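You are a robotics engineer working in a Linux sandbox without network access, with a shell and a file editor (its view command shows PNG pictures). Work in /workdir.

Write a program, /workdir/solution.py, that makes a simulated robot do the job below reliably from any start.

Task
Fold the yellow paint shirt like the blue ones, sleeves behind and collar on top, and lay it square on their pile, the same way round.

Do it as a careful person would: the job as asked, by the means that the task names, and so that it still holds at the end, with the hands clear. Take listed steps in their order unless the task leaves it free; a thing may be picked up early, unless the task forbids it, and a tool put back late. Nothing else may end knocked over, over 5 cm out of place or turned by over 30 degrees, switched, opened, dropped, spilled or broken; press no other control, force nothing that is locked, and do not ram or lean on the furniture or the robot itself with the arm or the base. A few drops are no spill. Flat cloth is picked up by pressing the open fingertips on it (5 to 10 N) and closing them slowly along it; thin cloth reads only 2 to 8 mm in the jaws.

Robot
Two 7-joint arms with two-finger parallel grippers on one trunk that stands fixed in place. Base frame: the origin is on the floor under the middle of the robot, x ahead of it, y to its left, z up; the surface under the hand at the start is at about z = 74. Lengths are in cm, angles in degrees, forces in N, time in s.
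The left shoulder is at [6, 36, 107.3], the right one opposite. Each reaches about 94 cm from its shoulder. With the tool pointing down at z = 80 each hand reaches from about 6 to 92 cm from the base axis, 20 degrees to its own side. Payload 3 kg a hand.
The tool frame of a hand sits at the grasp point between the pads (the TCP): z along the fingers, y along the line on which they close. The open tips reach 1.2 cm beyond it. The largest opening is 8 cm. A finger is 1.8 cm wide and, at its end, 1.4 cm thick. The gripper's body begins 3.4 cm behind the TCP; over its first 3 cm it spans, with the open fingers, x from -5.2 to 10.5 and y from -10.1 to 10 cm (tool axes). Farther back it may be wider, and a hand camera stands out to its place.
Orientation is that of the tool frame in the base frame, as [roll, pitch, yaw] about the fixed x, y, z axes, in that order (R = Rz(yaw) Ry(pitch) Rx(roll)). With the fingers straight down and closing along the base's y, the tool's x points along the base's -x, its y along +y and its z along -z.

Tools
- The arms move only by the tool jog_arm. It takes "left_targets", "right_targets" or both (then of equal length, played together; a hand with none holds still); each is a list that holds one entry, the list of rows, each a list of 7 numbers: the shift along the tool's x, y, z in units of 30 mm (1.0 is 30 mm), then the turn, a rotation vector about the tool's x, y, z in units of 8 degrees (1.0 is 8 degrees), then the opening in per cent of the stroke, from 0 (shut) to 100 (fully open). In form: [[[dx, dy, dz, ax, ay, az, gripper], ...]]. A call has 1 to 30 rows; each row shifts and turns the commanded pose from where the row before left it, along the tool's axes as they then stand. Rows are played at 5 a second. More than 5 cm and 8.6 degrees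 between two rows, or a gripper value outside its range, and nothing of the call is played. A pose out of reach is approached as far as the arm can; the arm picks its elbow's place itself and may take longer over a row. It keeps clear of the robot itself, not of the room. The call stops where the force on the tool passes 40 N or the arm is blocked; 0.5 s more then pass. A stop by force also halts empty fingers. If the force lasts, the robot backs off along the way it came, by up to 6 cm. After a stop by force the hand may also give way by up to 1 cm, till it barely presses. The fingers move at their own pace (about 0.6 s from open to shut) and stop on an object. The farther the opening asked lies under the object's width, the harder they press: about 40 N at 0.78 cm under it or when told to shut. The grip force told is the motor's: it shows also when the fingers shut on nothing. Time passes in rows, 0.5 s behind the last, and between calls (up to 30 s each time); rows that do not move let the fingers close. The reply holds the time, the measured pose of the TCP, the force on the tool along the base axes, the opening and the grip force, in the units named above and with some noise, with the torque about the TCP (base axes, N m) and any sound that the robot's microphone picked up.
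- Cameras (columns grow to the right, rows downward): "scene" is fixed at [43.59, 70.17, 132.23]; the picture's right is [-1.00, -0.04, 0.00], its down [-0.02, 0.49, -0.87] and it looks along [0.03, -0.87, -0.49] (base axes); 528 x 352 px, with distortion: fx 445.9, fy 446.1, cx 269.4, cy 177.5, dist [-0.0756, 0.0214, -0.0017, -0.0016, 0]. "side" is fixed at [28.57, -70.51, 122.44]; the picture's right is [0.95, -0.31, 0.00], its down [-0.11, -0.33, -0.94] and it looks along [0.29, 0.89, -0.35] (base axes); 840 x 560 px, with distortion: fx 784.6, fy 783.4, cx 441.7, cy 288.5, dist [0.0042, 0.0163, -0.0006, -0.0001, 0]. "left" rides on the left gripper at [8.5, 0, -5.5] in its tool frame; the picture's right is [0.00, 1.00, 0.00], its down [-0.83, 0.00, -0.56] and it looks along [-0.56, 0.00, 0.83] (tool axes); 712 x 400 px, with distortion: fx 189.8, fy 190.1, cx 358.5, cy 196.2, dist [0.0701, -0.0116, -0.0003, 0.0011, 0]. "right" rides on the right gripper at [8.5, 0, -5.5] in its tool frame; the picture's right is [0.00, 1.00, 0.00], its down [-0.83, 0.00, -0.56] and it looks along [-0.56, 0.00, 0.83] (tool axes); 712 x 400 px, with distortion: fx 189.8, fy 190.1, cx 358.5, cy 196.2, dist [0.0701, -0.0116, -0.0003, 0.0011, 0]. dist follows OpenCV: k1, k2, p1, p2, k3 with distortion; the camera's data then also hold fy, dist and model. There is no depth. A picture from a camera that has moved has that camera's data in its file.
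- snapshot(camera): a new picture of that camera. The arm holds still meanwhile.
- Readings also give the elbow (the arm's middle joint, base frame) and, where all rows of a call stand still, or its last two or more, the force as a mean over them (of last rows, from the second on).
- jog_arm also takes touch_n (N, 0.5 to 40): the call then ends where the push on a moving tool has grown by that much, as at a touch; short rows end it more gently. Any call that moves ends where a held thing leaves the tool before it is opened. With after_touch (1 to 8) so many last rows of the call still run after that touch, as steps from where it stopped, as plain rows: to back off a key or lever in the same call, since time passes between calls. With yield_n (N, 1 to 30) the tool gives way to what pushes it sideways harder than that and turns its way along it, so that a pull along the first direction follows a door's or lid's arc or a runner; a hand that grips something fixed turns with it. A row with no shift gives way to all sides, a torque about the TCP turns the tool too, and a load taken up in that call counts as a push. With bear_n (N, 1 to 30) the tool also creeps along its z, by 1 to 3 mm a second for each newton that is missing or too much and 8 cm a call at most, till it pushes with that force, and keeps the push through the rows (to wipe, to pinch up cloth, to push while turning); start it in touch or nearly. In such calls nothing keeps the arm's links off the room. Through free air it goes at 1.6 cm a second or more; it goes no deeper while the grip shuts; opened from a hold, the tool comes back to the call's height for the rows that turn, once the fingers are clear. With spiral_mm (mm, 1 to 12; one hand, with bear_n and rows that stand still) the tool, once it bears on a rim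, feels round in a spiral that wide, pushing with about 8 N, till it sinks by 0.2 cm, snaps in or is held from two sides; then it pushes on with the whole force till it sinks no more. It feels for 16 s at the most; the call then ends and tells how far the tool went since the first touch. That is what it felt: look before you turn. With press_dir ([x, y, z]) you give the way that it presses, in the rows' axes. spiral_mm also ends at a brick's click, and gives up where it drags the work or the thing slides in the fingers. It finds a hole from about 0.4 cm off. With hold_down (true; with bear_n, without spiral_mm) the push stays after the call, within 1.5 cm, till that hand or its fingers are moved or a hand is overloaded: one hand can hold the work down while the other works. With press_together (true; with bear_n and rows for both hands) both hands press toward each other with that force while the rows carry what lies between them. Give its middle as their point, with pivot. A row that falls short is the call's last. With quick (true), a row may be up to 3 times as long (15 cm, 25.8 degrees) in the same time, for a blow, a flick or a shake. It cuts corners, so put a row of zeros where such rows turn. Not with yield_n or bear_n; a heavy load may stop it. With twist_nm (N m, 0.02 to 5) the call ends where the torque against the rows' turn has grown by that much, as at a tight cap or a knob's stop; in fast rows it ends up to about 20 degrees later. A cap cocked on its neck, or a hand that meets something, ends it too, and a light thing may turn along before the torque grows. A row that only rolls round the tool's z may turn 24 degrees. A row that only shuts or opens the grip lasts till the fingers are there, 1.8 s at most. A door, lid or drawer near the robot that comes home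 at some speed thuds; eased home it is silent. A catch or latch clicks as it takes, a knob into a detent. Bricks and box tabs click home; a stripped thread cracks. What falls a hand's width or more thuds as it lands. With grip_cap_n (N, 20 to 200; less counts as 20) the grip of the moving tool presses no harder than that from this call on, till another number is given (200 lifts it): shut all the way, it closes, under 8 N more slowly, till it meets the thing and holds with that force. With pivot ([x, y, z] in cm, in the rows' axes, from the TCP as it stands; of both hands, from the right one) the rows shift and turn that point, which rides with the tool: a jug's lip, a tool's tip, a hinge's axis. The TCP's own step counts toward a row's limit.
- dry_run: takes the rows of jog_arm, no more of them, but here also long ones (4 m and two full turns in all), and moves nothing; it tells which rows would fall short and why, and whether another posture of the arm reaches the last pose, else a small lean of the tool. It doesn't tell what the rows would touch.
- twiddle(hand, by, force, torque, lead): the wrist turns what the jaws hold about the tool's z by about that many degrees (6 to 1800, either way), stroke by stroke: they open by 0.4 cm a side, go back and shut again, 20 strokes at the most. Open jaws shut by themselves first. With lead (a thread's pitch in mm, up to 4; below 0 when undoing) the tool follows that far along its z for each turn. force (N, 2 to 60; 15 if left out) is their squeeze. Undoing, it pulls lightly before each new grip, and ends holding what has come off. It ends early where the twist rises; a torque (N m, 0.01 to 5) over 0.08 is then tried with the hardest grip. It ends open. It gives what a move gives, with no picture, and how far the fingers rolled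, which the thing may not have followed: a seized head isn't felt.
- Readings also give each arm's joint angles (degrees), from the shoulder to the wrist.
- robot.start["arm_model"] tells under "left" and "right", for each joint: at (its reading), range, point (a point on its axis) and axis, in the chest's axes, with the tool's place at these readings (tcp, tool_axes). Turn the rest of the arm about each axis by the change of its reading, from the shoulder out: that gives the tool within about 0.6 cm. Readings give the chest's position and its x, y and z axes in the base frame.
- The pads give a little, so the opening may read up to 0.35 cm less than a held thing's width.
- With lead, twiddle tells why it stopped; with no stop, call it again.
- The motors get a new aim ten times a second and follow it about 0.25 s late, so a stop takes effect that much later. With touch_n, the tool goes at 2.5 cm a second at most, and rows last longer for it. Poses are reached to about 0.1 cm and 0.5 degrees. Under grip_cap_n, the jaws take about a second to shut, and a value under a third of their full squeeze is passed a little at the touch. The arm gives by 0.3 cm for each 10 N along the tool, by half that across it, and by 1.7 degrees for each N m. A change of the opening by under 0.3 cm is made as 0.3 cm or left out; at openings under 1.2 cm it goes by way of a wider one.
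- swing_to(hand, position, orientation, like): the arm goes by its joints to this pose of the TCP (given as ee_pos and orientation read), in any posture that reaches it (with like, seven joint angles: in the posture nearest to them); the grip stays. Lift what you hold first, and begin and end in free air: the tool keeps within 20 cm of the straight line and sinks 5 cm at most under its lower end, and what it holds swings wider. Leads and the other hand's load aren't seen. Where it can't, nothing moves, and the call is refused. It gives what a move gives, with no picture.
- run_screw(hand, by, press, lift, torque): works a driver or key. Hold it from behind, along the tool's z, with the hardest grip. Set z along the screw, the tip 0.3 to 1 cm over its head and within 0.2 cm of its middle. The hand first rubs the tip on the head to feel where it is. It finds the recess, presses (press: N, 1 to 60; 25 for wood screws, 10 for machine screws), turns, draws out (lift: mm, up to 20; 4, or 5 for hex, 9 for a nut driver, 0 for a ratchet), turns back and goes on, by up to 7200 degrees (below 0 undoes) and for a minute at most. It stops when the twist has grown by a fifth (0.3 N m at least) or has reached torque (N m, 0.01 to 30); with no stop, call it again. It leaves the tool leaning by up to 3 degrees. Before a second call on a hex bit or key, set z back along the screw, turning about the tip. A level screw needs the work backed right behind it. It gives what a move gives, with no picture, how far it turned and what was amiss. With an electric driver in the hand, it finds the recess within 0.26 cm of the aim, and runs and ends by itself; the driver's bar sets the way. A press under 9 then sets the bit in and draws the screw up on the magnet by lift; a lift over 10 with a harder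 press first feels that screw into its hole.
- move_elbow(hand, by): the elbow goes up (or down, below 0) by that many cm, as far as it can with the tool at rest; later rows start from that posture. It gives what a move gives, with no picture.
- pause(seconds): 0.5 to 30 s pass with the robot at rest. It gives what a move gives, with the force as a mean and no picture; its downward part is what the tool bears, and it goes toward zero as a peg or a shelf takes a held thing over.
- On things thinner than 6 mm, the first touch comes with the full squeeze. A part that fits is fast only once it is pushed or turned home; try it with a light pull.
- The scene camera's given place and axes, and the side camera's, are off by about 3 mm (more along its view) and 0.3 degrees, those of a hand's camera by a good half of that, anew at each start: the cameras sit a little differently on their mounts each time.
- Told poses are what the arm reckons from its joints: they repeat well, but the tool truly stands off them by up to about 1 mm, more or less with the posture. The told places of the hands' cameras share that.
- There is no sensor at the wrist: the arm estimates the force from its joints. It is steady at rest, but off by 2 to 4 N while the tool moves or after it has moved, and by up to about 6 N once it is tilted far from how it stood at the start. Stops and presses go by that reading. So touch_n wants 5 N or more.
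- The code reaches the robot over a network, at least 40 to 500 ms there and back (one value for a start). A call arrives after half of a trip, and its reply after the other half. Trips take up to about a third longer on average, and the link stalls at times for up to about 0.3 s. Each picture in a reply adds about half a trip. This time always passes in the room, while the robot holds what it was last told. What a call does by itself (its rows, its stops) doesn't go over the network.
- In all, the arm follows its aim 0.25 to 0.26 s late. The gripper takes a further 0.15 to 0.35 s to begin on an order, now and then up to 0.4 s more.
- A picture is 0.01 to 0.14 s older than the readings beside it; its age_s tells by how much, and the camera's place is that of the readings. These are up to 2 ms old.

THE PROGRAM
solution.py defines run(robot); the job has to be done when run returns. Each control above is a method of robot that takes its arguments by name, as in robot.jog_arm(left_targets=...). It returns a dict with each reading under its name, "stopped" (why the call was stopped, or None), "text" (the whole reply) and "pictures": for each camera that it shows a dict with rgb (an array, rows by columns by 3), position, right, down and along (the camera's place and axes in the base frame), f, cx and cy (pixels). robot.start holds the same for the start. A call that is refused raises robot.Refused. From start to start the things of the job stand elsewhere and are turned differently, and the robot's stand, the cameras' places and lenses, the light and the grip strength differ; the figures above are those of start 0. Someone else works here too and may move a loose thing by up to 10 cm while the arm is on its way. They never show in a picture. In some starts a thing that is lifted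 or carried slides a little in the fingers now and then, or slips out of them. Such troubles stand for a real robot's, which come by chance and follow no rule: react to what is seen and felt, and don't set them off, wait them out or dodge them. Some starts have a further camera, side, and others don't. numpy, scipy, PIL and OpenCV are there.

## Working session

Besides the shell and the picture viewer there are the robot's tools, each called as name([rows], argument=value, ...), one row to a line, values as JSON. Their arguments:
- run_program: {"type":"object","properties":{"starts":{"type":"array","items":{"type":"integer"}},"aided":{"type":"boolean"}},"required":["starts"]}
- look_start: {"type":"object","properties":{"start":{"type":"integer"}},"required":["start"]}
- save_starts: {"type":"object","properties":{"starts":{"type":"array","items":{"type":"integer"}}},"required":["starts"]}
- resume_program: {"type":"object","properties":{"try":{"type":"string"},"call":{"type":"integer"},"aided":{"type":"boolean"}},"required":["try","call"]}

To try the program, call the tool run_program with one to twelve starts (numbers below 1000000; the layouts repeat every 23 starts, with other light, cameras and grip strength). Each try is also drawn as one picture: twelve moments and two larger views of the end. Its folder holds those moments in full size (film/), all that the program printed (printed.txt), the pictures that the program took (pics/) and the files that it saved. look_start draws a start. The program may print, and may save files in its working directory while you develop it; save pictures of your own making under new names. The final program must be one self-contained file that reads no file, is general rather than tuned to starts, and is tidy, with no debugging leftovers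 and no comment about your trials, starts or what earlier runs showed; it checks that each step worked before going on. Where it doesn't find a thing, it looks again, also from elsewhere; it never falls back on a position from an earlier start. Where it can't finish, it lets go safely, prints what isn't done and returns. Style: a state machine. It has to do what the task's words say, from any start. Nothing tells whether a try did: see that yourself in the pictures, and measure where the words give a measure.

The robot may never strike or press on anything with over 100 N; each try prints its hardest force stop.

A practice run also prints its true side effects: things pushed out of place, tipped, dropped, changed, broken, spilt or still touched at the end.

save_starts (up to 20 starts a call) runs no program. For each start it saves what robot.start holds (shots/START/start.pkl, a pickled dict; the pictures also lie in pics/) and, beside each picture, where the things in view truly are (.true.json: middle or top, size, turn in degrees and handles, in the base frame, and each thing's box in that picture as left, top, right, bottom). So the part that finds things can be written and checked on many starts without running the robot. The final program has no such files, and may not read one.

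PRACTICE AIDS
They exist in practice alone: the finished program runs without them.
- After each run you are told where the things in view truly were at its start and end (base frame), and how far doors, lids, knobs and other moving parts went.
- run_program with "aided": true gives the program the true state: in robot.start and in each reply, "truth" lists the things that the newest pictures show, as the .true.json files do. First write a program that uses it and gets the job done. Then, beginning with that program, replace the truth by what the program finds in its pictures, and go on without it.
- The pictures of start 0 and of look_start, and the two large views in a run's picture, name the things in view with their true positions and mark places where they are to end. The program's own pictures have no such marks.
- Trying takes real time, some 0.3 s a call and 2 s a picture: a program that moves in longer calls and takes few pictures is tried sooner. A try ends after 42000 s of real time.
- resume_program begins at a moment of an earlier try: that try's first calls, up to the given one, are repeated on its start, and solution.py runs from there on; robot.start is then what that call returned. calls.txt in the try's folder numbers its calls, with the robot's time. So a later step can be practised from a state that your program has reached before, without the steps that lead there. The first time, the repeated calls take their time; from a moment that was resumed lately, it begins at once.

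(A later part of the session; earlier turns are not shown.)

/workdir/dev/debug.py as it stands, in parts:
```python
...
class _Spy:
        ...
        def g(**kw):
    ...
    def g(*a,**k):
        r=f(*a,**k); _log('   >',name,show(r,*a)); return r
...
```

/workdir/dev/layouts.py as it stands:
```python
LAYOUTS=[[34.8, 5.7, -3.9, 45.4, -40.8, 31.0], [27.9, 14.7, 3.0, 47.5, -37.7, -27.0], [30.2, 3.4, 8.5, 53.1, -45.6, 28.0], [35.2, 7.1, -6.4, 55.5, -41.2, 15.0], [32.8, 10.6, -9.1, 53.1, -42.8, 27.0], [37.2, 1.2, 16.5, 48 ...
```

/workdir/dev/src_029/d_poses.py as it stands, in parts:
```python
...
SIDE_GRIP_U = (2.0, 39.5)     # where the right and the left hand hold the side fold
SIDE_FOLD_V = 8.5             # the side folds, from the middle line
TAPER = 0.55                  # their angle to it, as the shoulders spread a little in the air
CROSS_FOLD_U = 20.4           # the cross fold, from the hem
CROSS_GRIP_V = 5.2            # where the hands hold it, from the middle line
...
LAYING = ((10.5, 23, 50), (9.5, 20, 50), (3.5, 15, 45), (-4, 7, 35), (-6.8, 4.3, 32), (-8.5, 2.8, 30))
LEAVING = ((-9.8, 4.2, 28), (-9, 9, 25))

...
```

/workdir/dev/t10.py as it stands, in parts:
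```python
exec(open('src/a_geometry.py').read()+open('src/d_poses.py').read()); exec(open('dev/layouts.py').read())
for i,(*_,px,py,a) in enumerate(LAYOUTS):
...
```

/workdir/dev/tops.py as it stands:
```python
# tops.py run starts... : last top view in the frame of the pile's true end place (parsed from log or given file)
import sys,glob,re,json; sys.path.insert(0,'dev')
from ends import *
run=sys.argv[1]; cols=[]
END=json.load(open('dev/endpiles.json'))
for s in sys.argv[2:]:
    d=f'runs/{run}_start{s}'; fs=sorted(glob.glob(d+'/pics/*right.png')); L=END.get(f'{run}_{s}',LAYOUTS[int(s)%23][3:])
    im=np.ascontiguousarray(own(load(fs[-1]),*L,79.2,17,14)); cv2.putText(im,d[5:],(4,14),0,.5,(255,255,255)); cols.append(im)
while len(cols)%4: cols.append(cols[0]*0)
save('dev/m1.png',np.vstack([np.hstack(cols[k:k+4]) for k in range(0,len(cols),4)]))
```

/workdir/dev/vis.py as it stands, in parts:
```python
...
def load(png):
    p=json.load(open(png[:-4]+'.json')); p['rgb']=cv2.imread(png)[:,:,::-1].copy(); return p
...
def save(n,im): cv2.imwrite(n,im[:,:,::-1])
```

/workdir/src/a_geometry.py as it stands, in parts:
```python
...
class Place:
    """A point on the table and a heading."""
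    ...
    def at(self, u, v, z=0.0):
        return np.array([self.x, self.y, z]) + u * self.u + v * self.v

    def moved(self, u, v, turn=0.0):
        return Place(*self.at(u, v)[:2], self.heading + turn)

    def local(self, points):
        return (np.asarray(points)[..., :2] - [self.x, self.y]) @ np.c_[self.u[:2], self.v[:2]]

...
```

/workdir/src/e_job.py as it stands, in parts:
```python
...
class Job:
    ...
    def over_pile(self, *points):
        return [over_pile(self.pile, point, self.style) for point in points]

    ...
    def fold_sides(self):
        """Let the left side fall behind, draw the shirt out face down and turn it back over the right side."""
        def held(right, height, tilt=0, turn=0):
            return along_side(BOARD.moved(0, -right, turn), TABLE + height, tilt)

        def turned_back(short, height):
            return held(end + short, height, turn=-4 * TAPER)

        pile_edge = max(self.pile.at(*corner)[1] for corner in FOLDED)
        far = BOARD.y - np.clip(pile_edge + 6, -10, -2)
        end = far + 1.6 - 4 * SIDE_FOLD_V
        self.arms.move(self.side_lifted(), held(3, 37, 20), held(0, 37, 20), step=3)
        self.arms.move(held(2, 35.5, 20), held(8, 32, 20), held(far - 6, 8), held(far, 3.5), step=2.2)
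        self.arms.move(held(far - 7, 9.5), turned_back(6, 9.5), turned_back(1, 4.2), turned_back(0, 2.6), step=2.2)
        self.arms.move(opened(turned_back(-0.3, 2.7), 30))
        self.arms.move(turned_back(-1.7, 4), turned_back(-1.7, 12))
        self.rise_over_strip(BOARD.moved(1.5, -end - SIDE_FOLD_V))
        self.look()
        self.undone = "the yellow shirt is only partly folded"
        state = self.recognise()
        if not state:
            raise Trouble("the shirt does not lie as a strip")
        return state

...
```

```bash
cd /workdir && python3 - <<'EOF'
import json
E=json.load(open('dev/endpiles.json'))
E.update({"032_9217":[51.8,-36.6,-25],"032_9214":[52.5,-46.6,-19],"032_9215":[59.4,-51.2,3]})
json.dump(E,open('dev/endpiles.json','w'))
EOF
python3 dev/meas.py '032_*'; python3 dev/tops.py 032 9221 9218 9208 9209 9201 9206 9203 9217 9205 9214 9215 9207; for s in 9221 9218 9208 9209 9206 9207 9215; do echo == $s; grep -E -A1 'like=' runs/032_start$s/log.txt | cut -c1-60,200-330; grep '> find_shirt' runs/032_start$s/log.txt | head -2; done
```

```text
032_start9201     L1  size 23.0 x 19.3  fold w 17.3 shoulder w 19.2 skew  2.0 worst edge 0.6 fill 0.97  edges near/right/far/left [0.1 0.2 0.2 0.6]
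032_start9203     L3  size 22.0 x 18.4  fold w 17.1 shoulder w 18.3 skew  4.5 worst edge 1.2 fill 0.97  edges near/right/far/left [ 0.2  1.2 -0.7  0.7]
032_start9205     L5  size 22.7 x 18.9  fold w 17.1 shoulder w 18.9 skew  1.5 worst edge 0.3 fill 0.96  edges near/right/far/left [0.3 0.2 0.1 0.2]
032_start9206     L6  size 22.3 x 19.2  fold w 17.5 shoulder w 19.2 skew  3.0 worst edge 0.5 fill 0.96  edges near/right/far/left [ 0.2  0.1 -0.5  0.4]
032_start9207     L7  size 22.4 x 19.4  fold w 17.2 shoulder w 19.4 skew  4.5 worst edge 1.1 fill 0.97  edges near/right/far/left [0.6 0.6 0.2 1.1]
032_start9208     L8  size 22.6 x 18.7  fold w 17.0 shoulder w 18.6 skew  3.0 worst edge 1.0 fill 0.97  edges near/right/far/left [ 0.3  1.  -0.   0.7]
032_start9209     L9  size 22.7 x 19.4  fold w 17.7 shoulder w 18.9 skew  5.5 worst edge 0.6 fill 0.97  edges near/right/far/left [0.3 0.1 0.2 0.6]
032_start9214     L14 size 22.7 x 18.8  fold w 17.6 shoulder w 18.6 skew  1.0 worst edge 0.7 fill 0.98  edges near/right/far/left [0.4 0.7 0.2 0.6]
032_start9215     L15 size 22.5 x 18.7  fold w 17.2 shoulder w 18.7 skew -3.0 worst edge 0.8 fill 0.98  edges near/right/far/left [ 0.8 -0.4  0.4 -0.6]
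032_start9217     L17 size 23.2 x 19.2  fold w 17.5 shoulder w 19.2 skew -1.5 worst edge 0.7 fill 0.97  edges near/right/far/left [ 0.1 -0.7  0.3 -0.4]
032_start9218     L18 size 22.6 x 19.6  fold w 17.7 shoulder w 19.1 skew  5.5 worst edge 1.3 fill 0.97  edges near/right/far/left [0.6 0.6 0.2 1.3]
032_start9221     L21 size 22.4 x 19.1  fold w 17.2 shoulder w 19.1 skew -1.5 worst edge 0.9 fill 0.96  edges near/right/far/left [ 0.3 -0.9 -0.2 -0.6]
mean [22.59 19.07 17.35 18.94  2.04  0.8   0.97] sd [0.3  0.35 0.24 0.3  2.73 0.29 0.01]
== 9221
   > find_shirt (34.7, -7.7) at 3.3 degrees 0.99
   > find_shirt (35.0, -1.0) at 9.6 degrees 0.97
== 9218
   > find_shirt (32.6, 4.8) at -10.0 degrees 0.99
   > find_shirt (32.6, 4.5) at -9.8 degrees 0.98
== 9208
   > find_shirt (33.2, 9.5) at -9.4 degrees 0.99
   > find_shirt (34.1, 14.3) at 1.2 degrees 0.97
== 9209
  [15] 42.3 hand=left position=[51.6, 30.86, 103.96] orienta
      joints [-10, -14, 16, 138, 4, 55, -84] [16, 7, 20, 115
--
  [32] 84.6 hand=left position=[51.59, 30.85, 104.03] orient
      joints [-12, -14, 18, 138, 5, 56, -84] [-1, 8, 37, 114
   > find_shirt (34.2, 20.0) at -18.9 degrees 0.99
   > find_shirt (73.8, 12.3) at 177.4 degrees 0.51
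== 9206
  [34] 75.5 hand=left position=[51.57, 31.02, 104.02] orient
      joints [-10, -14, 16, 138, 5, 55, -84] [-19, 11, 56, 1
  [35] 77.1 hand=right position=[53.36, -3.02, 104.1] orient
      joints [-10, -14, 16, 138, 5, 55, -85] [7, 8, 29, 115,
--
  [52] 116.3 hand=left position=[51.64, 30.97, 104.1] orient
      joints [-10, -14, 16, 138, 4, 55, -84] [-11, 10, 48, 1
  [53] 117.7 hand=right position=[53.38, -3.03, 103.87] orie
      joints [-10, -14, 16, 138, 5, 55, -84] [6, 8, 30, 115,
   > find_shirt (26.4, 1.2) at -1.6 degrees 0.98
   > find_shirt (26.3, 0.9) at -1.4 degrees 0.98
== 9207
   > find_shirt (37.0, 1.9) at 21.2 degrees 0.98
   > find_shirt (36.9, 1.9) at 21.4 degrees 0.98
== 9215
  [26] 70.5 hand=right position=[51.7, -1.49, 104.13] orient
      joints [-10, -15, 14, 140, 4, 55, -87] [4, 7, 34, 116,
   > find_shirt (31.1, 0.3) at 1.2 degrees 0.98
   > find_shirt (32.2, 6.5) at 37.8 degrees 0.53
```

View /workdir/dev/m1.png

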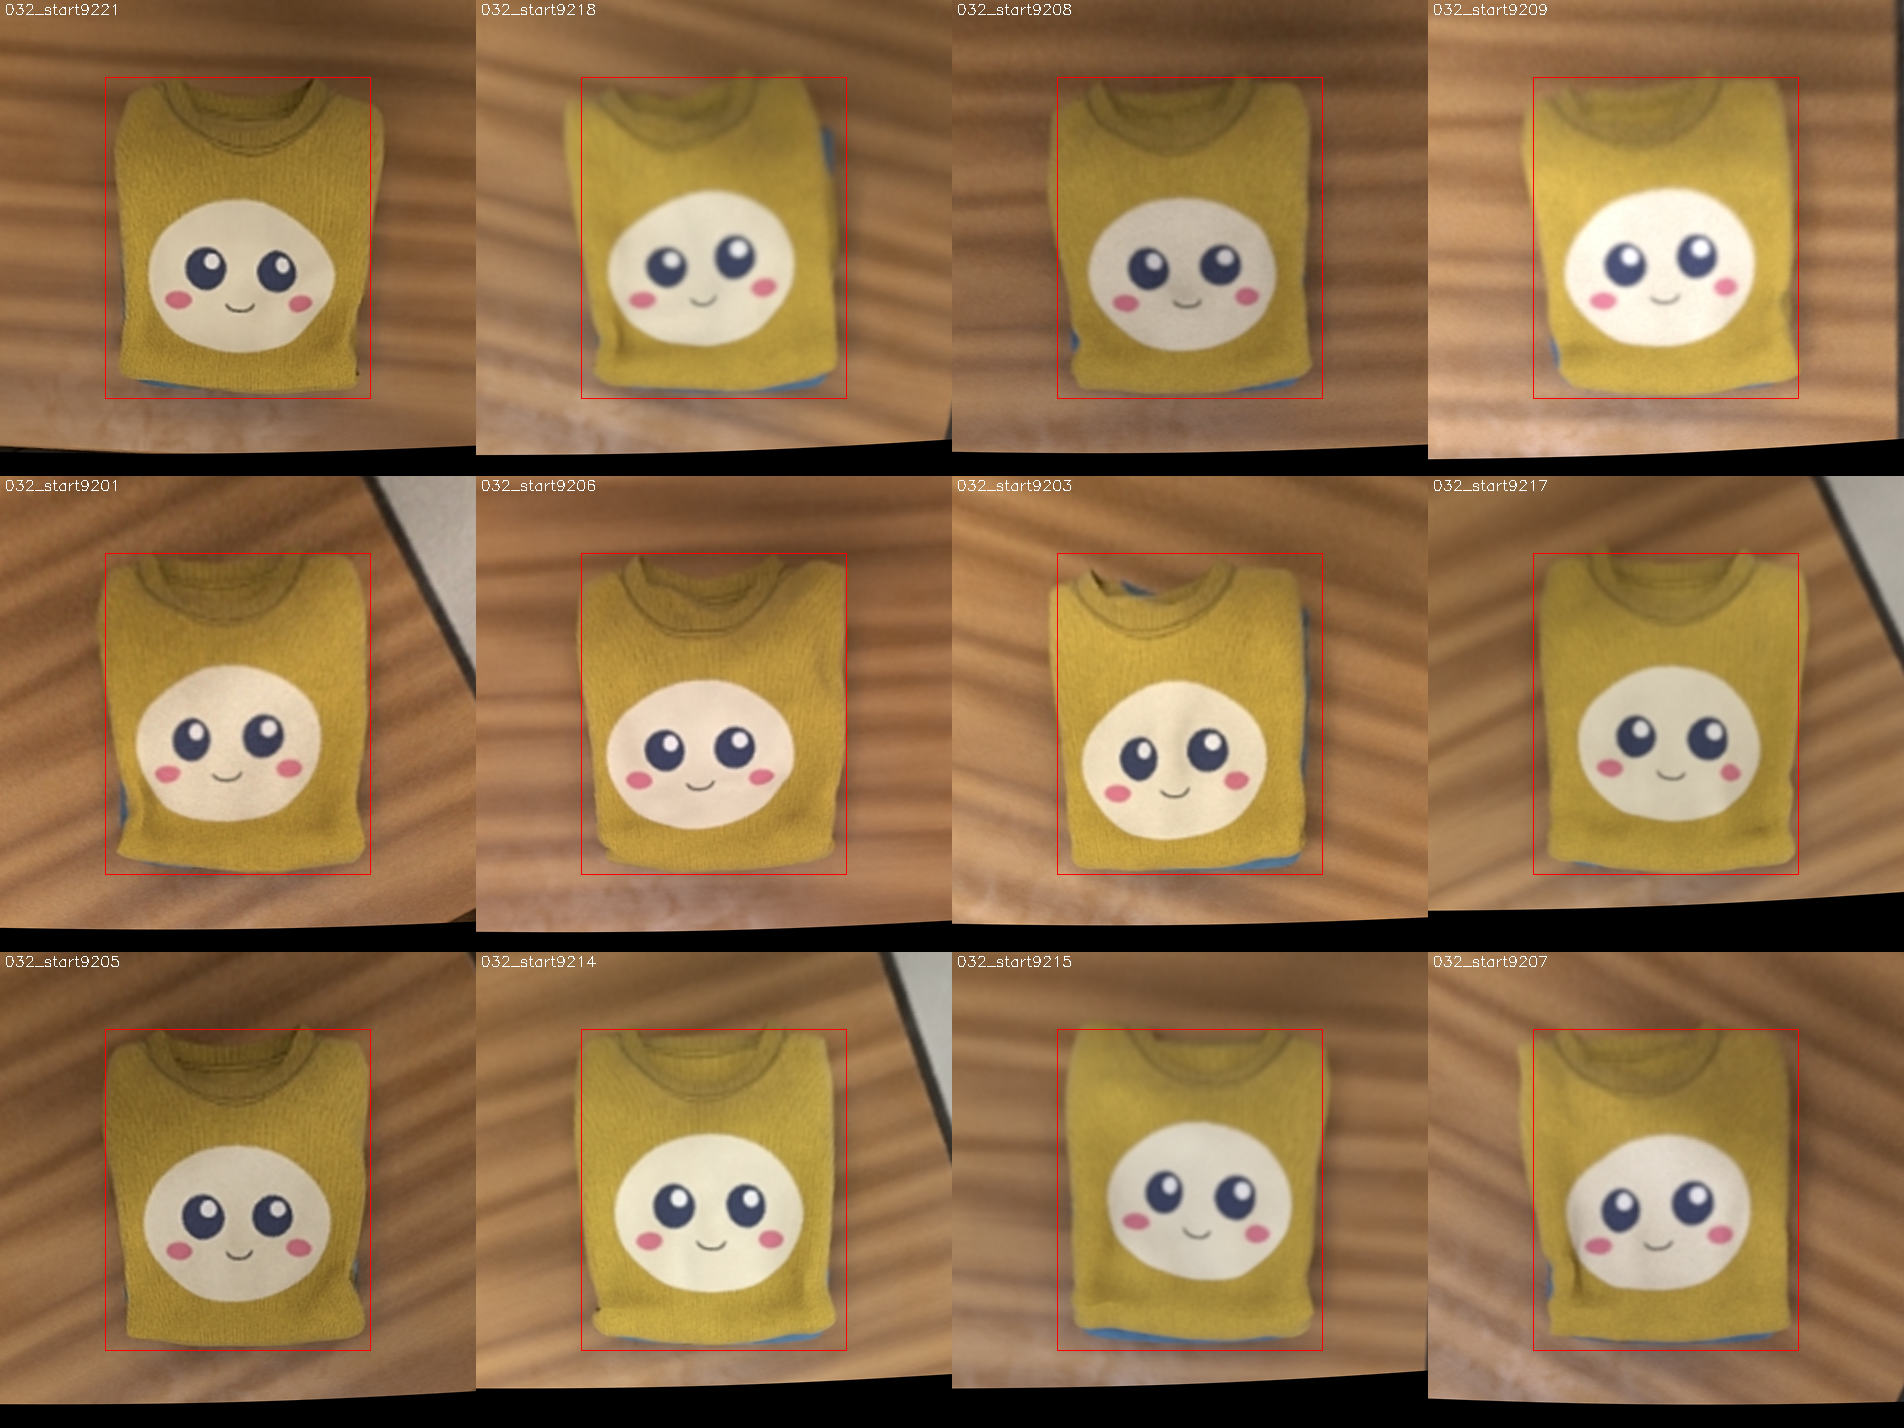

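```bash
cd /workdir && grep -E ' T |> find_packet|> find_pile' runs/032_start9218/log.txt | cut -c1-520; ls runs/032_start9218 runs/032_start9218/pics; cat dev/tab.py
```

```text
   > find_pile (47.1, -44.6) at 11.9 degrees 0.81
  [2] T centre=[55.5, 0.7, 74.2] corners=[[29.8, -11.7, 74.2], [62.5, -26.1, 74.3], [71.1, 23.6, 74.3], [35.6, 21.1, 74.2]] top_z=74.8 own_corners=[[35.6, 21.1, 74.2], [29.8, -11.7, 74.2], [62.5, -26.1, 74.3], [71.1, 23.6, 74.3]] neck=[75.5, -2.8, 74.2]
   > find_pile (46.9, -44.2) at 13.4 degrees 0.90
  [5] T centre=[55.5, 0.7, 74.2] corners=[[29.8, -11.7, 74.2], [62.5, -26.1, 74.3], [71.1, 23.6, 74.3], [35.6, 21.1, 74.2]] top_z=74.8 own_corners=[[35.6, 21.1, 74.2], [29.8, -11.7, 74.2], [62.5, -26.1, 74.3], [71.1, 23.6, 74.3]] neck=[75.5, -2.8, 74.2]
  [12] T centre=[56.4, 10.2, 74.2] corners=[[33.0, 26.2, 74.2], [34.1, -7.0, 74.2], [67.7, -14.8, 74.2], [67.6, 35.6, 74.2]] top_z=74.8 own_corners=[[33.0, 26.2, 74.2], [34.1, -7.0, 74.2], [67.7, -14.8, 74.2], [67.6, 35.6, 74.2]] neck=[76.5, 10.4, 74.2]
   > find_pile (47.0, -44.2) at 13.4 degrees 0.90
  [16] T centre=[56.4, 10.2, 74.2] corners=[[33.0, 26.2, 74.2], [34.1, -7.0, 74.2], [67.7, -14.8, 74.2], [67.6, 35.6, 74.2]] top_z=74.8 own_corners=[[33.0, 26.2, 74.2], [34.1, -7.0, 74.2], [67.7, -14.8, 74.2], [67.6, 35.6, 74.2]] neck=[76.5, 10.4, 74.2]
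  [28] T centre=[53.4, 15.4, 74.7] corners=[[30.3, 23.6, 74.8], [31.0, 5.9, 75.1], [73.4, 9.1, 76.4], [72.3, 24.6, 75.1]] top_z=76.8 own_corners=[[29.8, 17.9, 74.2], [30.8, 12.3, 74.1], [64.0, 22.3, 74.1], [64.3, 8.7, 75.0]] neck=[73.1, 16.8, 74.2]
   > find_packet 43.3 by 18.2 cm at (51.9, 15.5) at 2.0 degrees fill 0.99 print 106 [7.  0.4]
  [33] T centre=[53.4, 15.4, 74.7] corners=[[30.3, 23.6, 74.8], [31.0, 5.9, 75.1], [73.4, 9.1, 76.4], [72.3, 24.6, 75.1]] top_z=76.8 own_corners=[[29.8, 17.9, 74.2], [30.8, 12.3, 74.1], [64.0, 22.3, 74.1], [64.3, 8.7, 75.0]] neck=[73.1, 16.8, 74.2]
  [40] T centre=[50.0, -43.4, 93.8] corners=[[46.6, -35.8, 101.8], [44.9, -47.7, 85.2], [53.6, -50.9, 98.2], [53.8, -34.4, 84.4]] top_z=104.1 own_corners=[[48.7, -39.8, 82.8], [46.3, -46.1, 84.8], [48.1, -46.1, 86.4], [53.7, -47.9, 90.1]] neck=[49.9, -40.8, 82.7]
   > find_pile (46.8, -43.7) at 16.1 degrees 0.72
  [47] T centre=[46.5, -44.1, 79.7] corners=[[35.2, -39.7, 80.0], [39.8, -54.4, 81.0], [59.9, -47.4, 79.3], [54.1, -31.7, 78.4]] top_z=82.0 own_corners=[[54.4, -37.9, 79.0], [53.2, -45.3, 78.7], [53.1, -44.8, 79.1], [52.5, -48.2, 81.2]] neck=[56.6, -39.3, 78.3]
   > find_packet 21.5 by 18.1 cm at (46.9, -43.9) at 19.2 degrees fill 0.97 print 111 [-2.2  0.6]
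runs/032_start9218:
calls.txt
film
film.png
log.txt
pics
printed.txt
solution.py

runs/032_start9218/pics:
000_left.json
000_left.png
000_right.json
000_right.png
000_scene.json
000_scene.png
000_side.json
000_side.png
002_left.json
002_left.png
003_right.json
003_right.png
006_left.json
006_left.png
007_right.json
007_right.png
014_left.json
014_left.png
015_right.json
015_right.png
019_left.json
019_left.png
020_right.json
020_right.png
034_left.json
034_left.png
035_right.json
035_right.png
040_left.json
040_left.png
041_right.json
041_right.png
049_left.json
049_left.png
050_right.json
050_right.png
058_right.json
058_right.png
059_side.json
059_side.png
060_scene.json
060_scene.png
import sys,glob,re
for d in sorted(sum([glob.glob(f'runs/{r}_start*') for r in sys.argv[1:]],[])):
    try: L=open(d+'/log.txt').read().split('\n')
    except: continue
    b=[l for l in L if 'bear_n' in l]; g=lambda l:re.findall(r' g([\d.]+)',l); z=lambda l:re.findall(r', ([\d.]+)\] Fz([-\d.]+)',l)
    pk=[re.findall(r'[-\d.]+',l) for l in L if 'find_packet' in l and 'by' in l]
    fin=[p for p in pk if float(p[0])<30]; st=[p for p in pk if float(p[0])>30]
    pl=[re.findall(r'[-\d.]+',l) for l in L if 'find_pile (' in l]
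    if not fin or len(b)<4: print(d[5:],'-'); continue
    print(d[5:].ljust(16),'L',int(d.split('start')[1])%23,'side',g(b[1]),'mid',g(b[-1]),z(b[-2]),'strip',st[-1][1],st[-1][-1],'end',fin[0][0],fin[0][1],'fill',fin[0][5],'pv',fin[0][-1],'skew %.1f'%(float(fin[0][4])-float(pl[-1][2])))
```

```bash
cd /workdir && cat > dev/neck.py <<'EOF'
# collar offsets at each stage, from the true state in the logs
import sys,glob,re,json; import numpy as np
ns={}; exec(''.join(open(f'src/{n}.py').read() for n in ('a_geometry',)),ns); Place=ns['Place']
exec(open('dev/layouts.py').read()); END=json.load(open('dev/endpiles.json'))
R=[]
for d in sorted(sum([glob.glob(f'runs/{r}_start*') for r in sys.argv[1:]],[]),key=lambda d:int(d.split('start')[1])%23):
    run,s=re.findall(r'\d+',d)[:2]; L=open(d+'/log.txt').read().split('\n'); T=None; strip=fin=None; est=[]
    for l in L:
        if '] T ' in l: T={k:np.array(eval(v)) for k,v in re.findall(r'(\w+)=(\[.*?\](?= \w+=|$))',l)}
        if 'find_pile (' in l and not fin: est.append([float(x) for x in re.findall(r'-?[\d.]+',l)])
        if 'find_packet' in l and ' by ' in l and T:
            n=[float(x) for x in re.findall(r'-?\d[\d.]*',l)]
            if n[0]>30: strip=(n,T)
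            elif not fin: fin=(n,T)
    if not fin or not strip: continue
    slid=any('slide' in l for l in L) or np.hypot(fin[0][2]-LAYOUTS[int(s)%23][3],fin[0][3]-LAYOUTS[int(s)%23][4])>3.5
    pile=Place(*LAYOUTS[int(s)%23][3:]); sp=Place(*strip[0][2:5]); fp=Place(*fin[0][2:5])
    if slid: pile=Place(*est[-2][:3])
    hem=sp.local(strip[1]['own_corners'][:2])[:,1].mean()
    r=[sp.heading,sp.local(strip[1]['neck'])[1],strip[0][-1],hem,pile.heading,est[-2][2]-pile.heading,est[-1][2]-pile.heading,fp.heading-pile.heading,pile.local(fp.at(0,0))[1],fp.local(fin[1]['neck'])[1],pile.local(fin[1]['neck'])[1],pile.local(fin[1]['centre'])[1],pile.local(fin[1]['own_corners'][:2])[:,1].mean()]
    R.append(r); print(d[5:].ljust(15),'L%-2d'%(int(s)%23),'S' if slid else ' ','strip h %4.1f neck %4.1f print %4.1f hem %4.1f | pile h %5.1f est %4.1f aim %4.1f | skew %4.1f v %4.1f neck/packet %4.1f neck/pile %4.1f centre %4.1f hem %4.1f'%tuple(r))
R=np.array(R); np.set_printoptions(suppress=True,linewidth=200); print(R.mean(0).round(2)); print(R.std(0).round(2)); np.save('dev/neck.npy',R)
EOF
python3 dev/neck.py 023 029 032
```

```text
023_start4600   L0    strip h  1.0 neck  0.8 print  0.8 hem -0.5 | pile h  31.0 est  0.1 aim  2.8 | skew  3.9 v -0.3 neck/packet  1.2 neck/pile  1.6 centre -0.1 hem  0.5
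023_start4601   L1    strip h  1.0 neck  0.6 print  0.5 hem  0.1 | pile h -27.0 est  0.0 aim  0.4 | skew  5.2 v  0.6 neck/packet  0.2 neck/pile  1.8 centre  0.2 hem  0.1
032_start9201   L1    strip h  1.5 neck  0.7 print  0.9 hem  0.5 | pile h -27.0 est  0.3 aim  1.4 | skew  2.8 v  0.1 neck/packet  0.4 neck/pile  1.0 centre -0.0 hem  0.8
029_start6902   L2  S strip h  0.0 neck -0.2 print  0.0 hem  0.0 | pile h  29.7 est  0.0 aim -1.0 | skew  5.0 v  0.6 neck/packet -0.1 neck/pile  1.5 centre  0.3 hem  0.5
023_start4603   L3    strip h  1.0 neck  0.0 print -0.1 hem -0.0 | pile h  15.0 est -0.9 aim  1.7 | skew  3.4 v  0.2 neck/packet  0.1 neck/pile  0.9 centre  0.0 hem  0.3
032_start9203   L3    strip h  1.5 neck  1.3 print  0.5 hem -0.0 | pile h  15.0 est -0.5 aim  2.1 | skew  2.8 v  0.8 neck/packet  1.4 neck/pile  2.6 centre  0.5 hem  0.2
023_start4605   L5    strip h  2.0 neck -0.1 print  0.4 hem -0.3 | pile h -27.0 est -0.2 aim  2.0 | skew  3.9 v  0.6 neck/packet  1.1 neck/pile  2.4 centre  0.6 hem  0.8
032_start9205   L5    strip h  1.0 neck  0.4 print  0.2 hem  0.7 | pile h -27.0 est  1.7 aim  1.8 | skew  0.8 v  0.1 neck/packet  0.5 neck/pile  0.8 centre  0.2 hem  1.1
029_start6906   L6    strip h  1.5 neck  1.0 print  0.6 hem  0.3 | pile h  -4.0 est -0.1 aim  0.2 | skew  1.6 v -0.5 neck/packet  1.2 neck/pile  0.9 centre  0.1 hem  0.3
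032_start9206   L6    strip h  0.0 neck  0.7 print  1.2 hem -0.9 | pile h  -4.0 est  0.2 aim  3.4 | skew -0.2 v -0.4 neck/packet  0.7 neck/pile  0.2 centre -0.5 hem -0.2
023_start4607   L7    strip h  2.5 neck  0.9 print  0.6 hem  0.3 | pile h  25.0 est  3.4 aim  1.4 | skew  3.4 v  0.2 neck/packet  0.3 neck/pile  1.2 centre  0.3 hem  1.7
029_start6907   L7    strip h  0.0 neck  1.7 print  0.5 hem  0.1 | pile h  25.0 est -0.4 aim -1.4 | skew -1.4 v  0.3 neck/packet  1.3 neck/pile  1.4 centre  0.1 hem  2.5
032_start9207   L7    strip h  1.0 neck  0.5 print  0.2 hem  0.1 | pile h  25.0 est -0.3 aim -0.7 | skew  3.5 v  0.5 neck/packet  0.9 neck/pile  2.1 centre  0.5 hem  1.1
023_start4608   L8    strip h  0.5 neck  1.5 print  0.9 hem -0.2 | pile h  -3.0 est -0.3 aim -0.4 | skew -0.9 v  0.6 neck/packet  0.8 neck/pile  1.2 centre  0.3 hem  3.1
032_start9208   L8    strip h  1.5 neck  0.0 print -0.1 hem  0.6 | pile h  -3.0 est  0.3 aim  1.4 | skew  2.9 v  0.5 neck/packet  0.3 neck/pile  1.4 centre  0.5 hem  1.7
023_start4609   L9    strip h  2.0 neck  1.3 print  1.6 hem -0.2 | pile h   0.0 est -0.2 aim  3.2 | skew  0.0 v -0.4 neck/packet  1.0 neck/pile  0.6 centre -0.4 hem -1.3
032_start9209   L9    strip h  1.5 neck  0.7 print  0.3 hem  0.8 | pile h   0.0 est  3.7 aim  1.3 | skew  6.0 v -0.0 neck/packet  1.1 neck/pile  2.3 centre -0.0 hem  1.4
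023_start4610   L10   strip h  0.0 neck  0.3 print -0.2 hem  0.5 | pile h  -5.0 est  0.3 aim  2.1 | skew -0.3 v -0.6 neck/packet -0.4 neck/pile -1.0 centre -0.4 hem  0.6
029_start6910   L10 S strip h  0.0 neck  0.9 print -0.2 hem  0.8 | pile h  -2.1 est  0.0 aim  5.7 | skew  0.9 v  0.3 neck/packet  0.3 neck/pile  0.8 centre  0.3 hem  1.9
023_start4614   L14 S strip h  0.5 neck -0.3 print -0.0 hem  0.5 | pile h -14.4 est  0.0 aim  1.6 | skew  5.3 v  0.4 neck/packet -0.4 neck/pile  1.1 centre  0.3 hem  1.0
029_start6914   L14 S strip h  0.5 neck  1.1 print  0.5 hem  0.1 | pile h -14.2 est  0.0 aim -0.2 | skew  5.4 v  0.6 neck/packet  0.8 neck/pile  2.4 centre  0.4 hem  0.8
032_start9214   L14 S strip h  0.5 neck  0.8 print  0.2 hem  0.8 | pile h -14.6 est  0.0 aim  1.4 | skew  1.7 v  0.5 neck/packet  0.1 neck/pile  0.9 centre  0.4 hem  0.9
029_start6915   L15 S strip h  2.0 neck  0.7 print  0.4 hem  0.4 | pile h   6.6 est  0.0 aim -2.8 | skew -0.9 v -0.3 neck/packet  1.6 neck/pile  1.1 centre -0.3 hem -0.0
032_start9215   L15 S strip h  1.5 neck -0.1 print -0.3 hem  0.7 | pile h   7.1 est  0.0 aim -2.6 | skew -2.3 v -0.1 neck/packet -0.4 neck/pile -1.0 centre -0.4 hem  0.6
029_start6916   L16   strip h  0.5 neck  1.2 print  0.4 hem  1.0 | pile h  26.0 est -1.6 aim -1.6 | skew -1.6 v  0.7 neck/packet  0.7 neck/pile  1.1 centre  0.4 hem  1.0
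023_start4617   L17   strip h  1.5 neck -0.2 print -0.1 hem  0.7 | pile h -23.0 est  1.4 aim  1.4 | skew -0.6 v  0.0 neck/packet  0.1 neck/pile -0.1 centre  0.0 hem  0.8
029_start6917   L17 S strip h  2.5 neck  0.6 print  0.2 hem  0.4 | pile h -20.5 est  0.0 aim -1.2 | skew -3.1 v -0.7 neck/packet  0.0 neck/pile -1.3 centre -0.5 hem  0.3
032_start9217   L17 S strip h  2.5 neck  0.3 print  0.1 hem  1.0 | pile h -20.8 est  0.0 aim  2.1 | skew -1.4 v -0.4 neck/packet  0.2 neck/pile -0.5 centre -0.4 hem  0.1
023_start4618   L18   strip h  2.0 neck -0.4 print -0.1 hem  0.1 | pile h  13.0 est -1.1 aim  2.6 | skew  2.8 v  0.3 neck/packet -0.0 neck/pile  0.8 centre  0.2 hem  0.0
029_start6918   L18   strip h  1.0 neck -0.1 print -0.1 hem  0.7 | pile h  13.0 est  0.1 aim  3.7 | skew  3.4 v  0.1 neck/packet -0.1 neck/pile  0.6 centre  0.4 hem  2.1
032_start9218   L18   strip h  2.0 neck  0.6 print  0.4 hem  0.4 | pile h  13.0 est  0.4 aim  3.1 | skew  6.2 v  0.5 neck/packet  1.2 neck/pile  2.8 centre  0.4 hem  1.2
023_start4620   L20   strip h  1.5 neck  0.9 print  0.4 hem  0.8 | pile h  15.0 est -0.6 aim  2.8 | skew  0.1 v -0.2 neck/packet  1.6 neck/pile  1.4 centre -0.0 hem  0.6
029_start6921   L21   strip h  2.5 neck  0.7 print  0.2 hem  0.3 | pile h   3.0 est -0.5 aim  0.9 | skew -0.8 v -0.2 neck/packet  0.4 neck/pile  0.0 centre -0.2 hem  0.1
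032_start9221   L21   strip h  0.0 neck  1.5 print  0.5 hem  0.6 | pile h   3.0 est -0.5 aim  1.6 | skew -3.0 v -0.6 neck/packet  0.8 neck/pile -0.3 centre -0.4 hem  0.9
029_start6922   L22 S strip h  2.5 neck  0.4 print  0.6 hem  0.6 | pile h -18.3 est  0.0 aim -0.3 | skew -2.6 v -0.5 neck/packet  0.2 neck/pile -0.8 centre -0.4 hem  0.3
[1.23 0.6  0.34 0.34 0.3  0.13 1.14 1.48 0.09 0.54 0.92 0.07 0.79]
[ 0.82  0.55  0.41  0.42 17.74  1.02  1.84  2.74  0.43  0.56  1.04  0.33  0.81]
```

```bash
cd /workdir && cat > dev/neck2.py <<'EOF'
import sys,glob,re,json; import numpy as np
ns={}; exec(''.join(open(f'src/{n}.py').read() for n in ('a_geometry',)),ns); Place=ns['Place']
R=[]
for d in sorted(sum([glob.glob(f'runs/{r}_start*') for r in sys.argv[1:]],[]),key=lambda d:int(d.split('start')[1])%23):
    run,s=re.findall(r'\d+',d)[:2]; L=open(d+'/log.txt').read().split('\n'); T=None; hang=fin=None; hands=None; low=None; strip=None
    for l in L:
        if '] T ' in l:
            T={k:np.array(eval(v)) for k,v in re.findall(r'(\w+)=(\[.*?\](?= \w+=|$))',l)}
            if T['centre'][2]>88: hang=(T,hands)
            elif hang and not fin: fin=T
            elif not hang: strip=T
        elif '| l [' in l:
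            hands=[np.array(eval(x)) for x in re.findall(r'\| [lr] (\[.*?\])',l)]; g=[float(x) for x in re.findall(r' g([\d.]+)',l)]
            if hang and not fin and max(g)<1.5: low=hands; gg=g
            if not hang and 'bear_n' in l: pin=hands
    if not fin or low is None: continue
    def fr(h): d=h[0]-h[1]; return Place(*(h[0]+h[1])[:2]/2,np.degrees(np.arctan2(d[1],d[0]))-90)
    a,b,c=fr(hang[1]),fr(low),fr(pin)
    r=[c.local(strip['neck'])[1],c.local(strip['own_corners'][:2])[:,1].mean(),pin[0][2]-pin[1][2],*gg,a.local(hang[0]['neck'])[1],a.local(hang[0]['own_corners'][:2])[:,1].mean(),a.local(hang[0]['centre'])[1],b.local(fin['neck'])[1],b.local(fin['own_corners'][:2])[:,1].mean(),b.local(fin['centre'])[1]]
    R.append(r); print(d[5:].ljust(15),'L%-2d'%(int(s)%23),'strip neck %4.1f hem %4.1f dz %4.1f g %.2f %.2f | hang neck %4.1f hem %4.1f centre %4.1f | laid neck %4.1f hem %4.1f centre %4.1f'%tuple(r))
R=np.array(R); np.set_printoptions(suppress=True,linewidth=200); print(R.mean(0).round(2)); print(R.std(0).round(2)); print(np.corrcoef(R.T).round(2))
EOF
python3 dev/neck2.py 023 029 032
python3 - <<'EOF'
from PIL import Image
d='/workdir/runs/032_start9218/pics/'
a=[Image.open(d+f) for f in ('049_left.png','050_right.png')]
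import glob
d='/workdir/runs/032_start9221/pics/'; print(sorted(glob.glob(d+'*.png')))
fs=sorted(glob.glob(d+'*left.png'))[-1], sorted(glob.glob(d+'*right.png'))[-2]
a+=[Image.open(f) for f in fs]
m=Image.new('RGB',(1424,800))
for i,x in enumerate(a): m.paste(x,(712*(i%2),400*(i//2)))
m.save('/workdir/dev/m2.png')
EOF
```

```text
023_start4600   L0  strip neck  0.7 hem -0.5 dz  0.0 g 0.78 0.66 | hang neck  1.3 hem  0.7 centre -0.3 | laid neck  1.3 hem  0.3 centre -0.2
023_start4601   L1  strip neck  0.5 hem  0.1 dz  0.0 g 0.66 0.82 | hang neck  3.8 hem  0.8 centre  0.4 | laid neck  1.3 hem -0.3 centre -0.1
032_start9201   L1  strip neck  0.6 hem  0.6 dz  0.0 g 0.68 0.73 | hang neck  1.1 hem  1.1 centre -0.0 | laid neck  0.6 hem  0.5 centre -0.2
029_start6902   L2  strip neck -0.0 hem -0.2 dz  0.2 g 0.70 0.81 | hang neck  1.9 hem  0.6 centre -0.0 | laid neck  1.4 hem  0.4 centre  0.2
023_start4603   L3  strip neck -0.0 hem  0.1 dz -0.1 g 0.82 0.66 | hang neck  1.7 hem  1.5 centre -0.0 | laid neck  0.8 hem  0.2 centre -0.1
032_start9203   L3  strip neck  1.2 hem -0.3 dz  0.0 g 0.68 0.80 | hang neck  2.5 hem  0.6 centre -0.1 | laid neck  2.2 hem -0.2 centre  0.2
023_start4605   L5  strip neck  0.2 hem -0.5 dz -0.1 g 0.78 0.86 | hang neck  3.2 hem  0.9 centre  0.7 | laid neck  2.1 hem  0.5 centre  0.3
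032_start9205   L5  strip neck  0.4 hem  0.8 dz -0.1 g 0.71 0.74 | hang neck  2.8 hem  1.8 centre  0.4 | laid neck  0.2 hem  0.7 centre -0.1
029_start6906   L6  strip neck  0.9 hem  0.3 dz  0.0 g 0.73 0.66 | hang neck  2.3 hem  1.8 centre  0.3 | laid neck  0.5 hem -0.0 centre -0.1
032_start9206   L6  strip neck  0.4 hem -0.7 dz  0.0 g 0.78 0.70 | hang neck  1.1 hem  0.0 centre -0.3 | laid neck -0.4 hem -0.7 centre -0.8
023_start4607   L7  strip neck  0.4 hem  0.7 dz  0.0 g 0.76 0.66 | hang neck  0.2 hem  1.0 centre -0.1 | laid neck  0.3 hem  1.0 centre -0.1
029_start6907   L7  strip neck  1.9 hem -0.1 dz  0.0 g 0.67 0.67 | hang neck  2.0 hem  2.1 centre  0.1 | laid neck  1.5 hem  2.6 centre  0.1
032_start9207   L7  strip neck  0.4 hem  0.1 dz  0.0 g 0.78 0.70 | hang neck  3.2 hem  0.6 centre  0.1 | laid neck  2.1 hem  1.1 centre  0.4
023_start4608   L8  strip neck  1.2 hem  0.0 dz  0.0 g 0.66 0.69 | hang neck  1.9 hem  3.1 centre  0.2 | laid neck  1.2 hem  3.0 centre  0.1
032_start9208   L8  strip neck -0.2 hem  0.7 dz  0.0 g 0.87 0.69 | hang neck  1.0 hem  1.6 centre  0.0 | laid neck  1.0 hem  1.4 centre  0.3
023_start4609   L9  strip neck  1.3 hem -0.3 dz  0.0 g 0.70 0.81 | hang neck  0.8 hem -0.6 centre -0.3 | laid neck  0.1 hem -1.7 centre -0.5
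032_start9209   L9  strip neck  0.9 hem  0.7 dz -0.1 g 0.64 0.66 | hang neck  2.3 hem  1.3 centre -0.1 | laid neck  1.7 hem  0.9 centre -0.1
023_start4610   L10 strip neck -0.0 hem  0.6 dz  0.0 g 0.76 0.76 | hang neck -0.4 hem  0.7 centre -0.5 | laid neck -1.4 hem  0.2 centre -0.7
029_start6910   L10 strip neck  0.9 hem  0.7 dz  0.0 g 0.70 0.74 | hang neck  1.4 hem  2.0 centre  0.3 | laid neck -0.1 hem  1.3 centre  0.1
023_start4614   L14 strip neck -0.5 hem  0.8 dz  0.0 g 0.81 0.68 | hang neck  1.7 hem  1.3 centre  0.3 | laid neck  0.7 hem  0.7 centre  0.1
029_start6914   L14 strip neck  1.2 hem -0.1 dz  0.0 g 0.64 0.66 | hang neck  2.3 hem  1.1 centre  0.3 | laid neck  2.4 hem  0.8 centre  0.5
032_start9214   L14 strip neck  0.7 hem  0.7 dz -0.1 g 0.67 0.69 | hang neck  1.4 hem  0.6 centre  0.3 | laid neck  0.5 hem  0.5 centre  0.1
029_start6915   L15 strip neck  0.6 hem  0.5 dz  0.0 g 0.80 0.71 | hang neck  1.4 hem  0.9 centre -0.2 | laid neck  1.4 hem  0.1 centre -0.3
032_start9215   L15 strip neck -0.0 hem  0.5 dz  0.1 g 0.79 0.86 | hang neck -0.1 hem  1.0 centre -0.2 | laid neck -0.1 hem  1.2 centre -0.1
029_start6916   L16 strip neck  0.7 hem  1.4 dz  0.0 g 0.62 0.66 | hang neck  2.0 hem  1.1 centre  0.3 | laid neck  1.7 hem  1.4 centre  0.5
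023_start4617   L17 strip neck  0.2 hem  0.3 dz  0.0 g 0.63 0.80 | hang neck  1.6 hem  1.4 centre  0.2 | laid neck  0.0 hem  0.9 centre  0.1
029_start6917   L17 strip neck  0.6 hem  0.3 dz  0.0 g 0.79 0.70 | hang neck  0.7 hem  1.3 centre -0.1 | laid neck -1.1 hem  0.4 centre -0.5
032_start9217   L17 strip neck  0.2 hem  0.8 dz  0.0 g 0.78 0.68 | hang neck  1.4 hem  0.7 centre  0.0 | laid neck -0.9 hem -0.2 centre -0.5
023_start4618   L18 strip neck -0.9 hem  0.4 dz  0.0 g 0.70 0.70 | hang neck  1.3 hem  0.3 centre  0.2 | laid neck  0.3 hem -0.3 centre  0.0
029_start6918   L18 strip neck -0.3 hem  0.7 dz -0.1 g 0.70 0.67 | hang neck -0.9 hem  1.5 centre -0.1 | laid neck -0.1 hem  1.5 centre  0.0
032_start9218   L18 strip neck  0.4 hem  0.5 dz  0.0 g 0.66 0.73 | hang neck  2.5 hem  1.1 centre -0.0 | laid neck  2.3 hem  0.7 centre  0.0
023_start4620   L20 strip neck  0.6 hem  1.1 dz  0.0 g 0.78 0.70 | hang neck  1.5 hem  1.0 centre -0.0 | laid neck  0.8 hem  0.1 centre -0.3
029_start6921   L21 strip neck  1.2 hem -0.2 dz  0.0 g 0.70 0.73 | hang neck  0.8 hem  0.5 centre -0.0 | laid neck -0.1 hem -0.0 centre -0.3
032_start9221   L21 strip neck  1.5 hem  0.6 dz  0.0 g 0.69 0.69 | hang neck  1.3 hem  1.9 centre -0.1 | laid neck -0.1 hem  1.1 centre -0.2
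029_start6922   L22 strip neck  0.1 hem  0.6 dz  0.1 g 0.71 0.82 | hang neck  1.4 hem  0.7 centre -0.2 | laid neck -0.7 hem  0.3 centre -0.5
[ 0.51  0.33 -0.01  0.72  0.72  1.55  1.08  0.04  0.67  0.58 -0.08]
[0.58 0.49 0.06 0.06 0.06 0.98 0.65 0.24 0.99 0.85 0.3 ]
[[ 1.   -0.26 -0.08 -0.44 -0.14  0.23  0.22 -0.02  0.26  0.17  0.02]
 [-0.26  1.   -0.12 -0.05 -0.29 -0.22  0.29  0.1  -0.23  0.26  0.06]
 [-0.08 -0.12  1.    0.02  0.38 -0.11 -0.2  -0.31 -0.09 -0.05 -0.08]
 [-0.44 -0.05  0.02  1.   -0.06 -0.27 -0.12 -0.25 -0.24 -0.19 -0.28]
 [-0.14 -0.29  0.38 -0.06  1.    0.12 -0.33  0.01 -0.07 -0.28 -0.07]
 [ 0.23 -0.22 -0.11 -0.27  0.12  1.    0.11  0.65  0.67 -0.    0.44]
 [ 0.22  0.29 -0.2  -0.12 -0.33  0.11  1.    0.35  0.08  0.81  0.31]
 [-0.02  0.1  -0.31 -0.25  0.01  0.65  0.35  1.    0.39  0.24  0.61]
 [ 0.26 -0.23 -0.09 -0.24 -0.07  0.67  0.08  0.39  1.    0.23  0.74]
 [ 0.17  0.26 -0.05 -0.19 -0.28 -0.    0.81  0.24  0.23  1.    0.53]
 [ 0.02  0.06 -0.08 -0.28 -0.07  0.44  0.31  0.61  0.74  0.53  1.  ]]
['/workdir/runs/032_start9221/pics/000_left.png', '/workdir/runs/032_start9221/pics/000_right.png', '/workdir/runs/032_start9221/pics/000_scene.png', '/workdir/runs/032_start9221/pics/000_side.png', '/workdir/runs/032_start9221/pics/002_left.png', '/workdir/runs/032_start9221/pics/003_right.png', '/workdir/runs/032_start9221/pics/006_left.png', '/workdir/runs/032_start9221/pics/007_right.png', '/workdir/runs/032_start9221/pics/015_left.png', '/workdir/runs/032_start9221/pics/016_right.png', '/workdir/runs/032_start9221/pics/020_left.png', '/workdir/runs/032_start9221/pics/021_right.png', '/workdir/runs/032_start9221/pics/037_left.png', '/workdir/runs/032_start9221/pics/038_right.png', '/workdir/runs/032_start9221/pics/043_left.png', '/workdir/runs/032_start9221/pics/044_right.png',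 '/workdir/runs/032_start9221/pics/052_left.png', '/workdir/runs/032_start9221/pics/053_right.png', '/workdir/runs/032_start9221/pics/061_right.png', '/workdir/runs/032_start9221/pics/062_side.png', '/workdir/runs/032_start9221/pics/063_scene.png']
```

View /workdir/dev/m2.png

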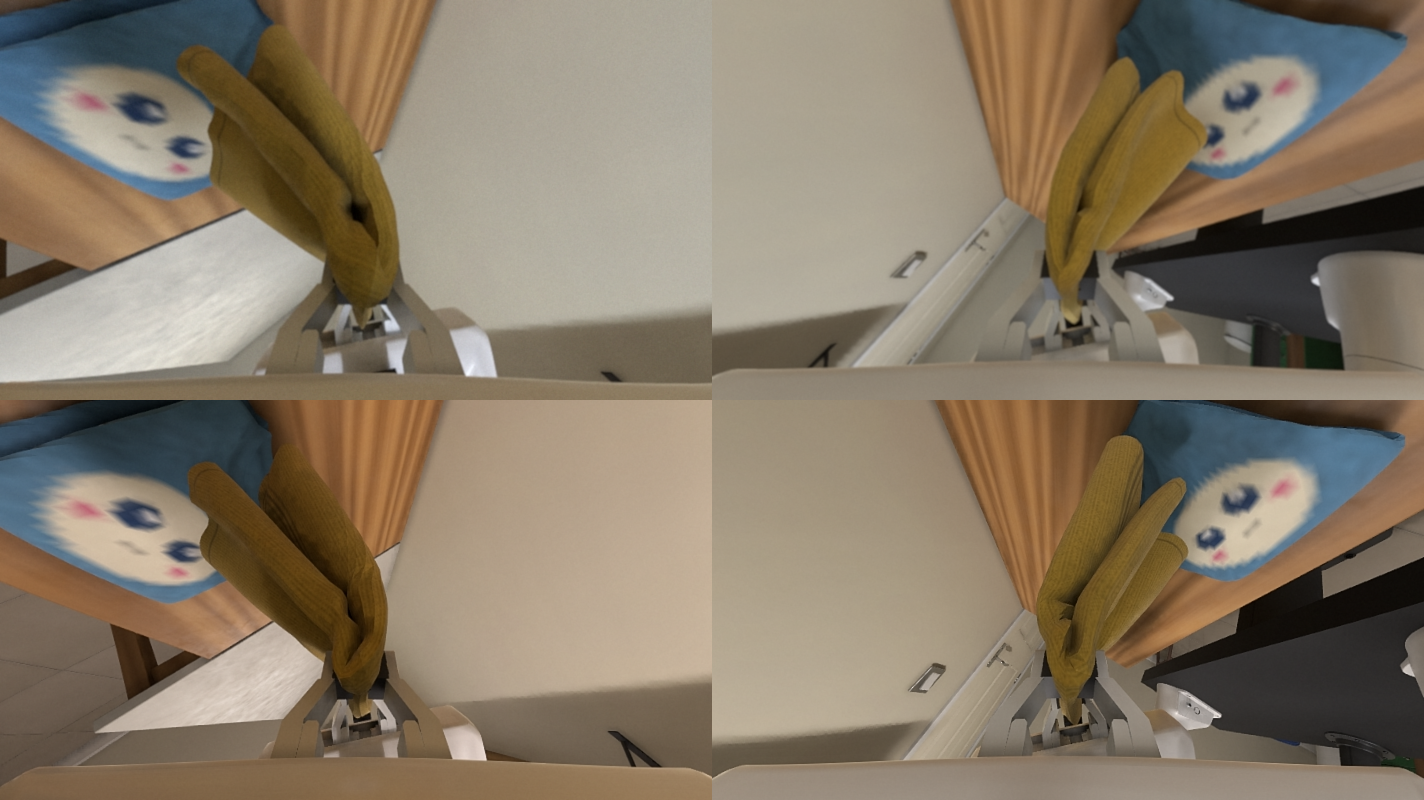

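```bash
cd /workdir && cp -r src dev/src_032 && python3 - <<'EOF'
p='src/d_poses.py'; s=open(p).read()
s=s.replace('''SIDE_FOLD_V = 8.5             # the side folds, from the middle line
TAPER = 0.55                  # their angle to it, as the shoulders spread a little in the air
''','''SIDE_FOLD_V = 8.85            # that fold, from the middle line
STRIP_WIDTH = 17.0            # between the two side folds
TAPER = 0.55                  # their angle to the middle line, as the shoulders spread in the air
''')
s=s.replace('''LEAVING = (''','''LAYING_OFFSET = (0, -0.15, -1.5)     # as the cloth hangs a little to the left of the hands
LEAVING = (''')
open(p,'w').write(s)
p='src/e_job.py'; s=open(p).read()
s=s.replace('end = far + 1.6 - 4 * SIDE_FOLD_V','end = far + 1.6 - 2 * STRIP_WIDTH')
s=s.replace('BOARD.moved(1.5, -end - SIDE_FOLD_V)','BOARD.moved(1.5, -end - STRIP_WIDTH / 2)')
s=s.replace('over_pile(self.pile, point, self.style) for','over_pile(self.pile.moved(*LAYING_OFFSET), point, self.style) for')
open(p,'w').write(s)
EOF
dev/build.sh dev/debug.py
```

```text
built
```

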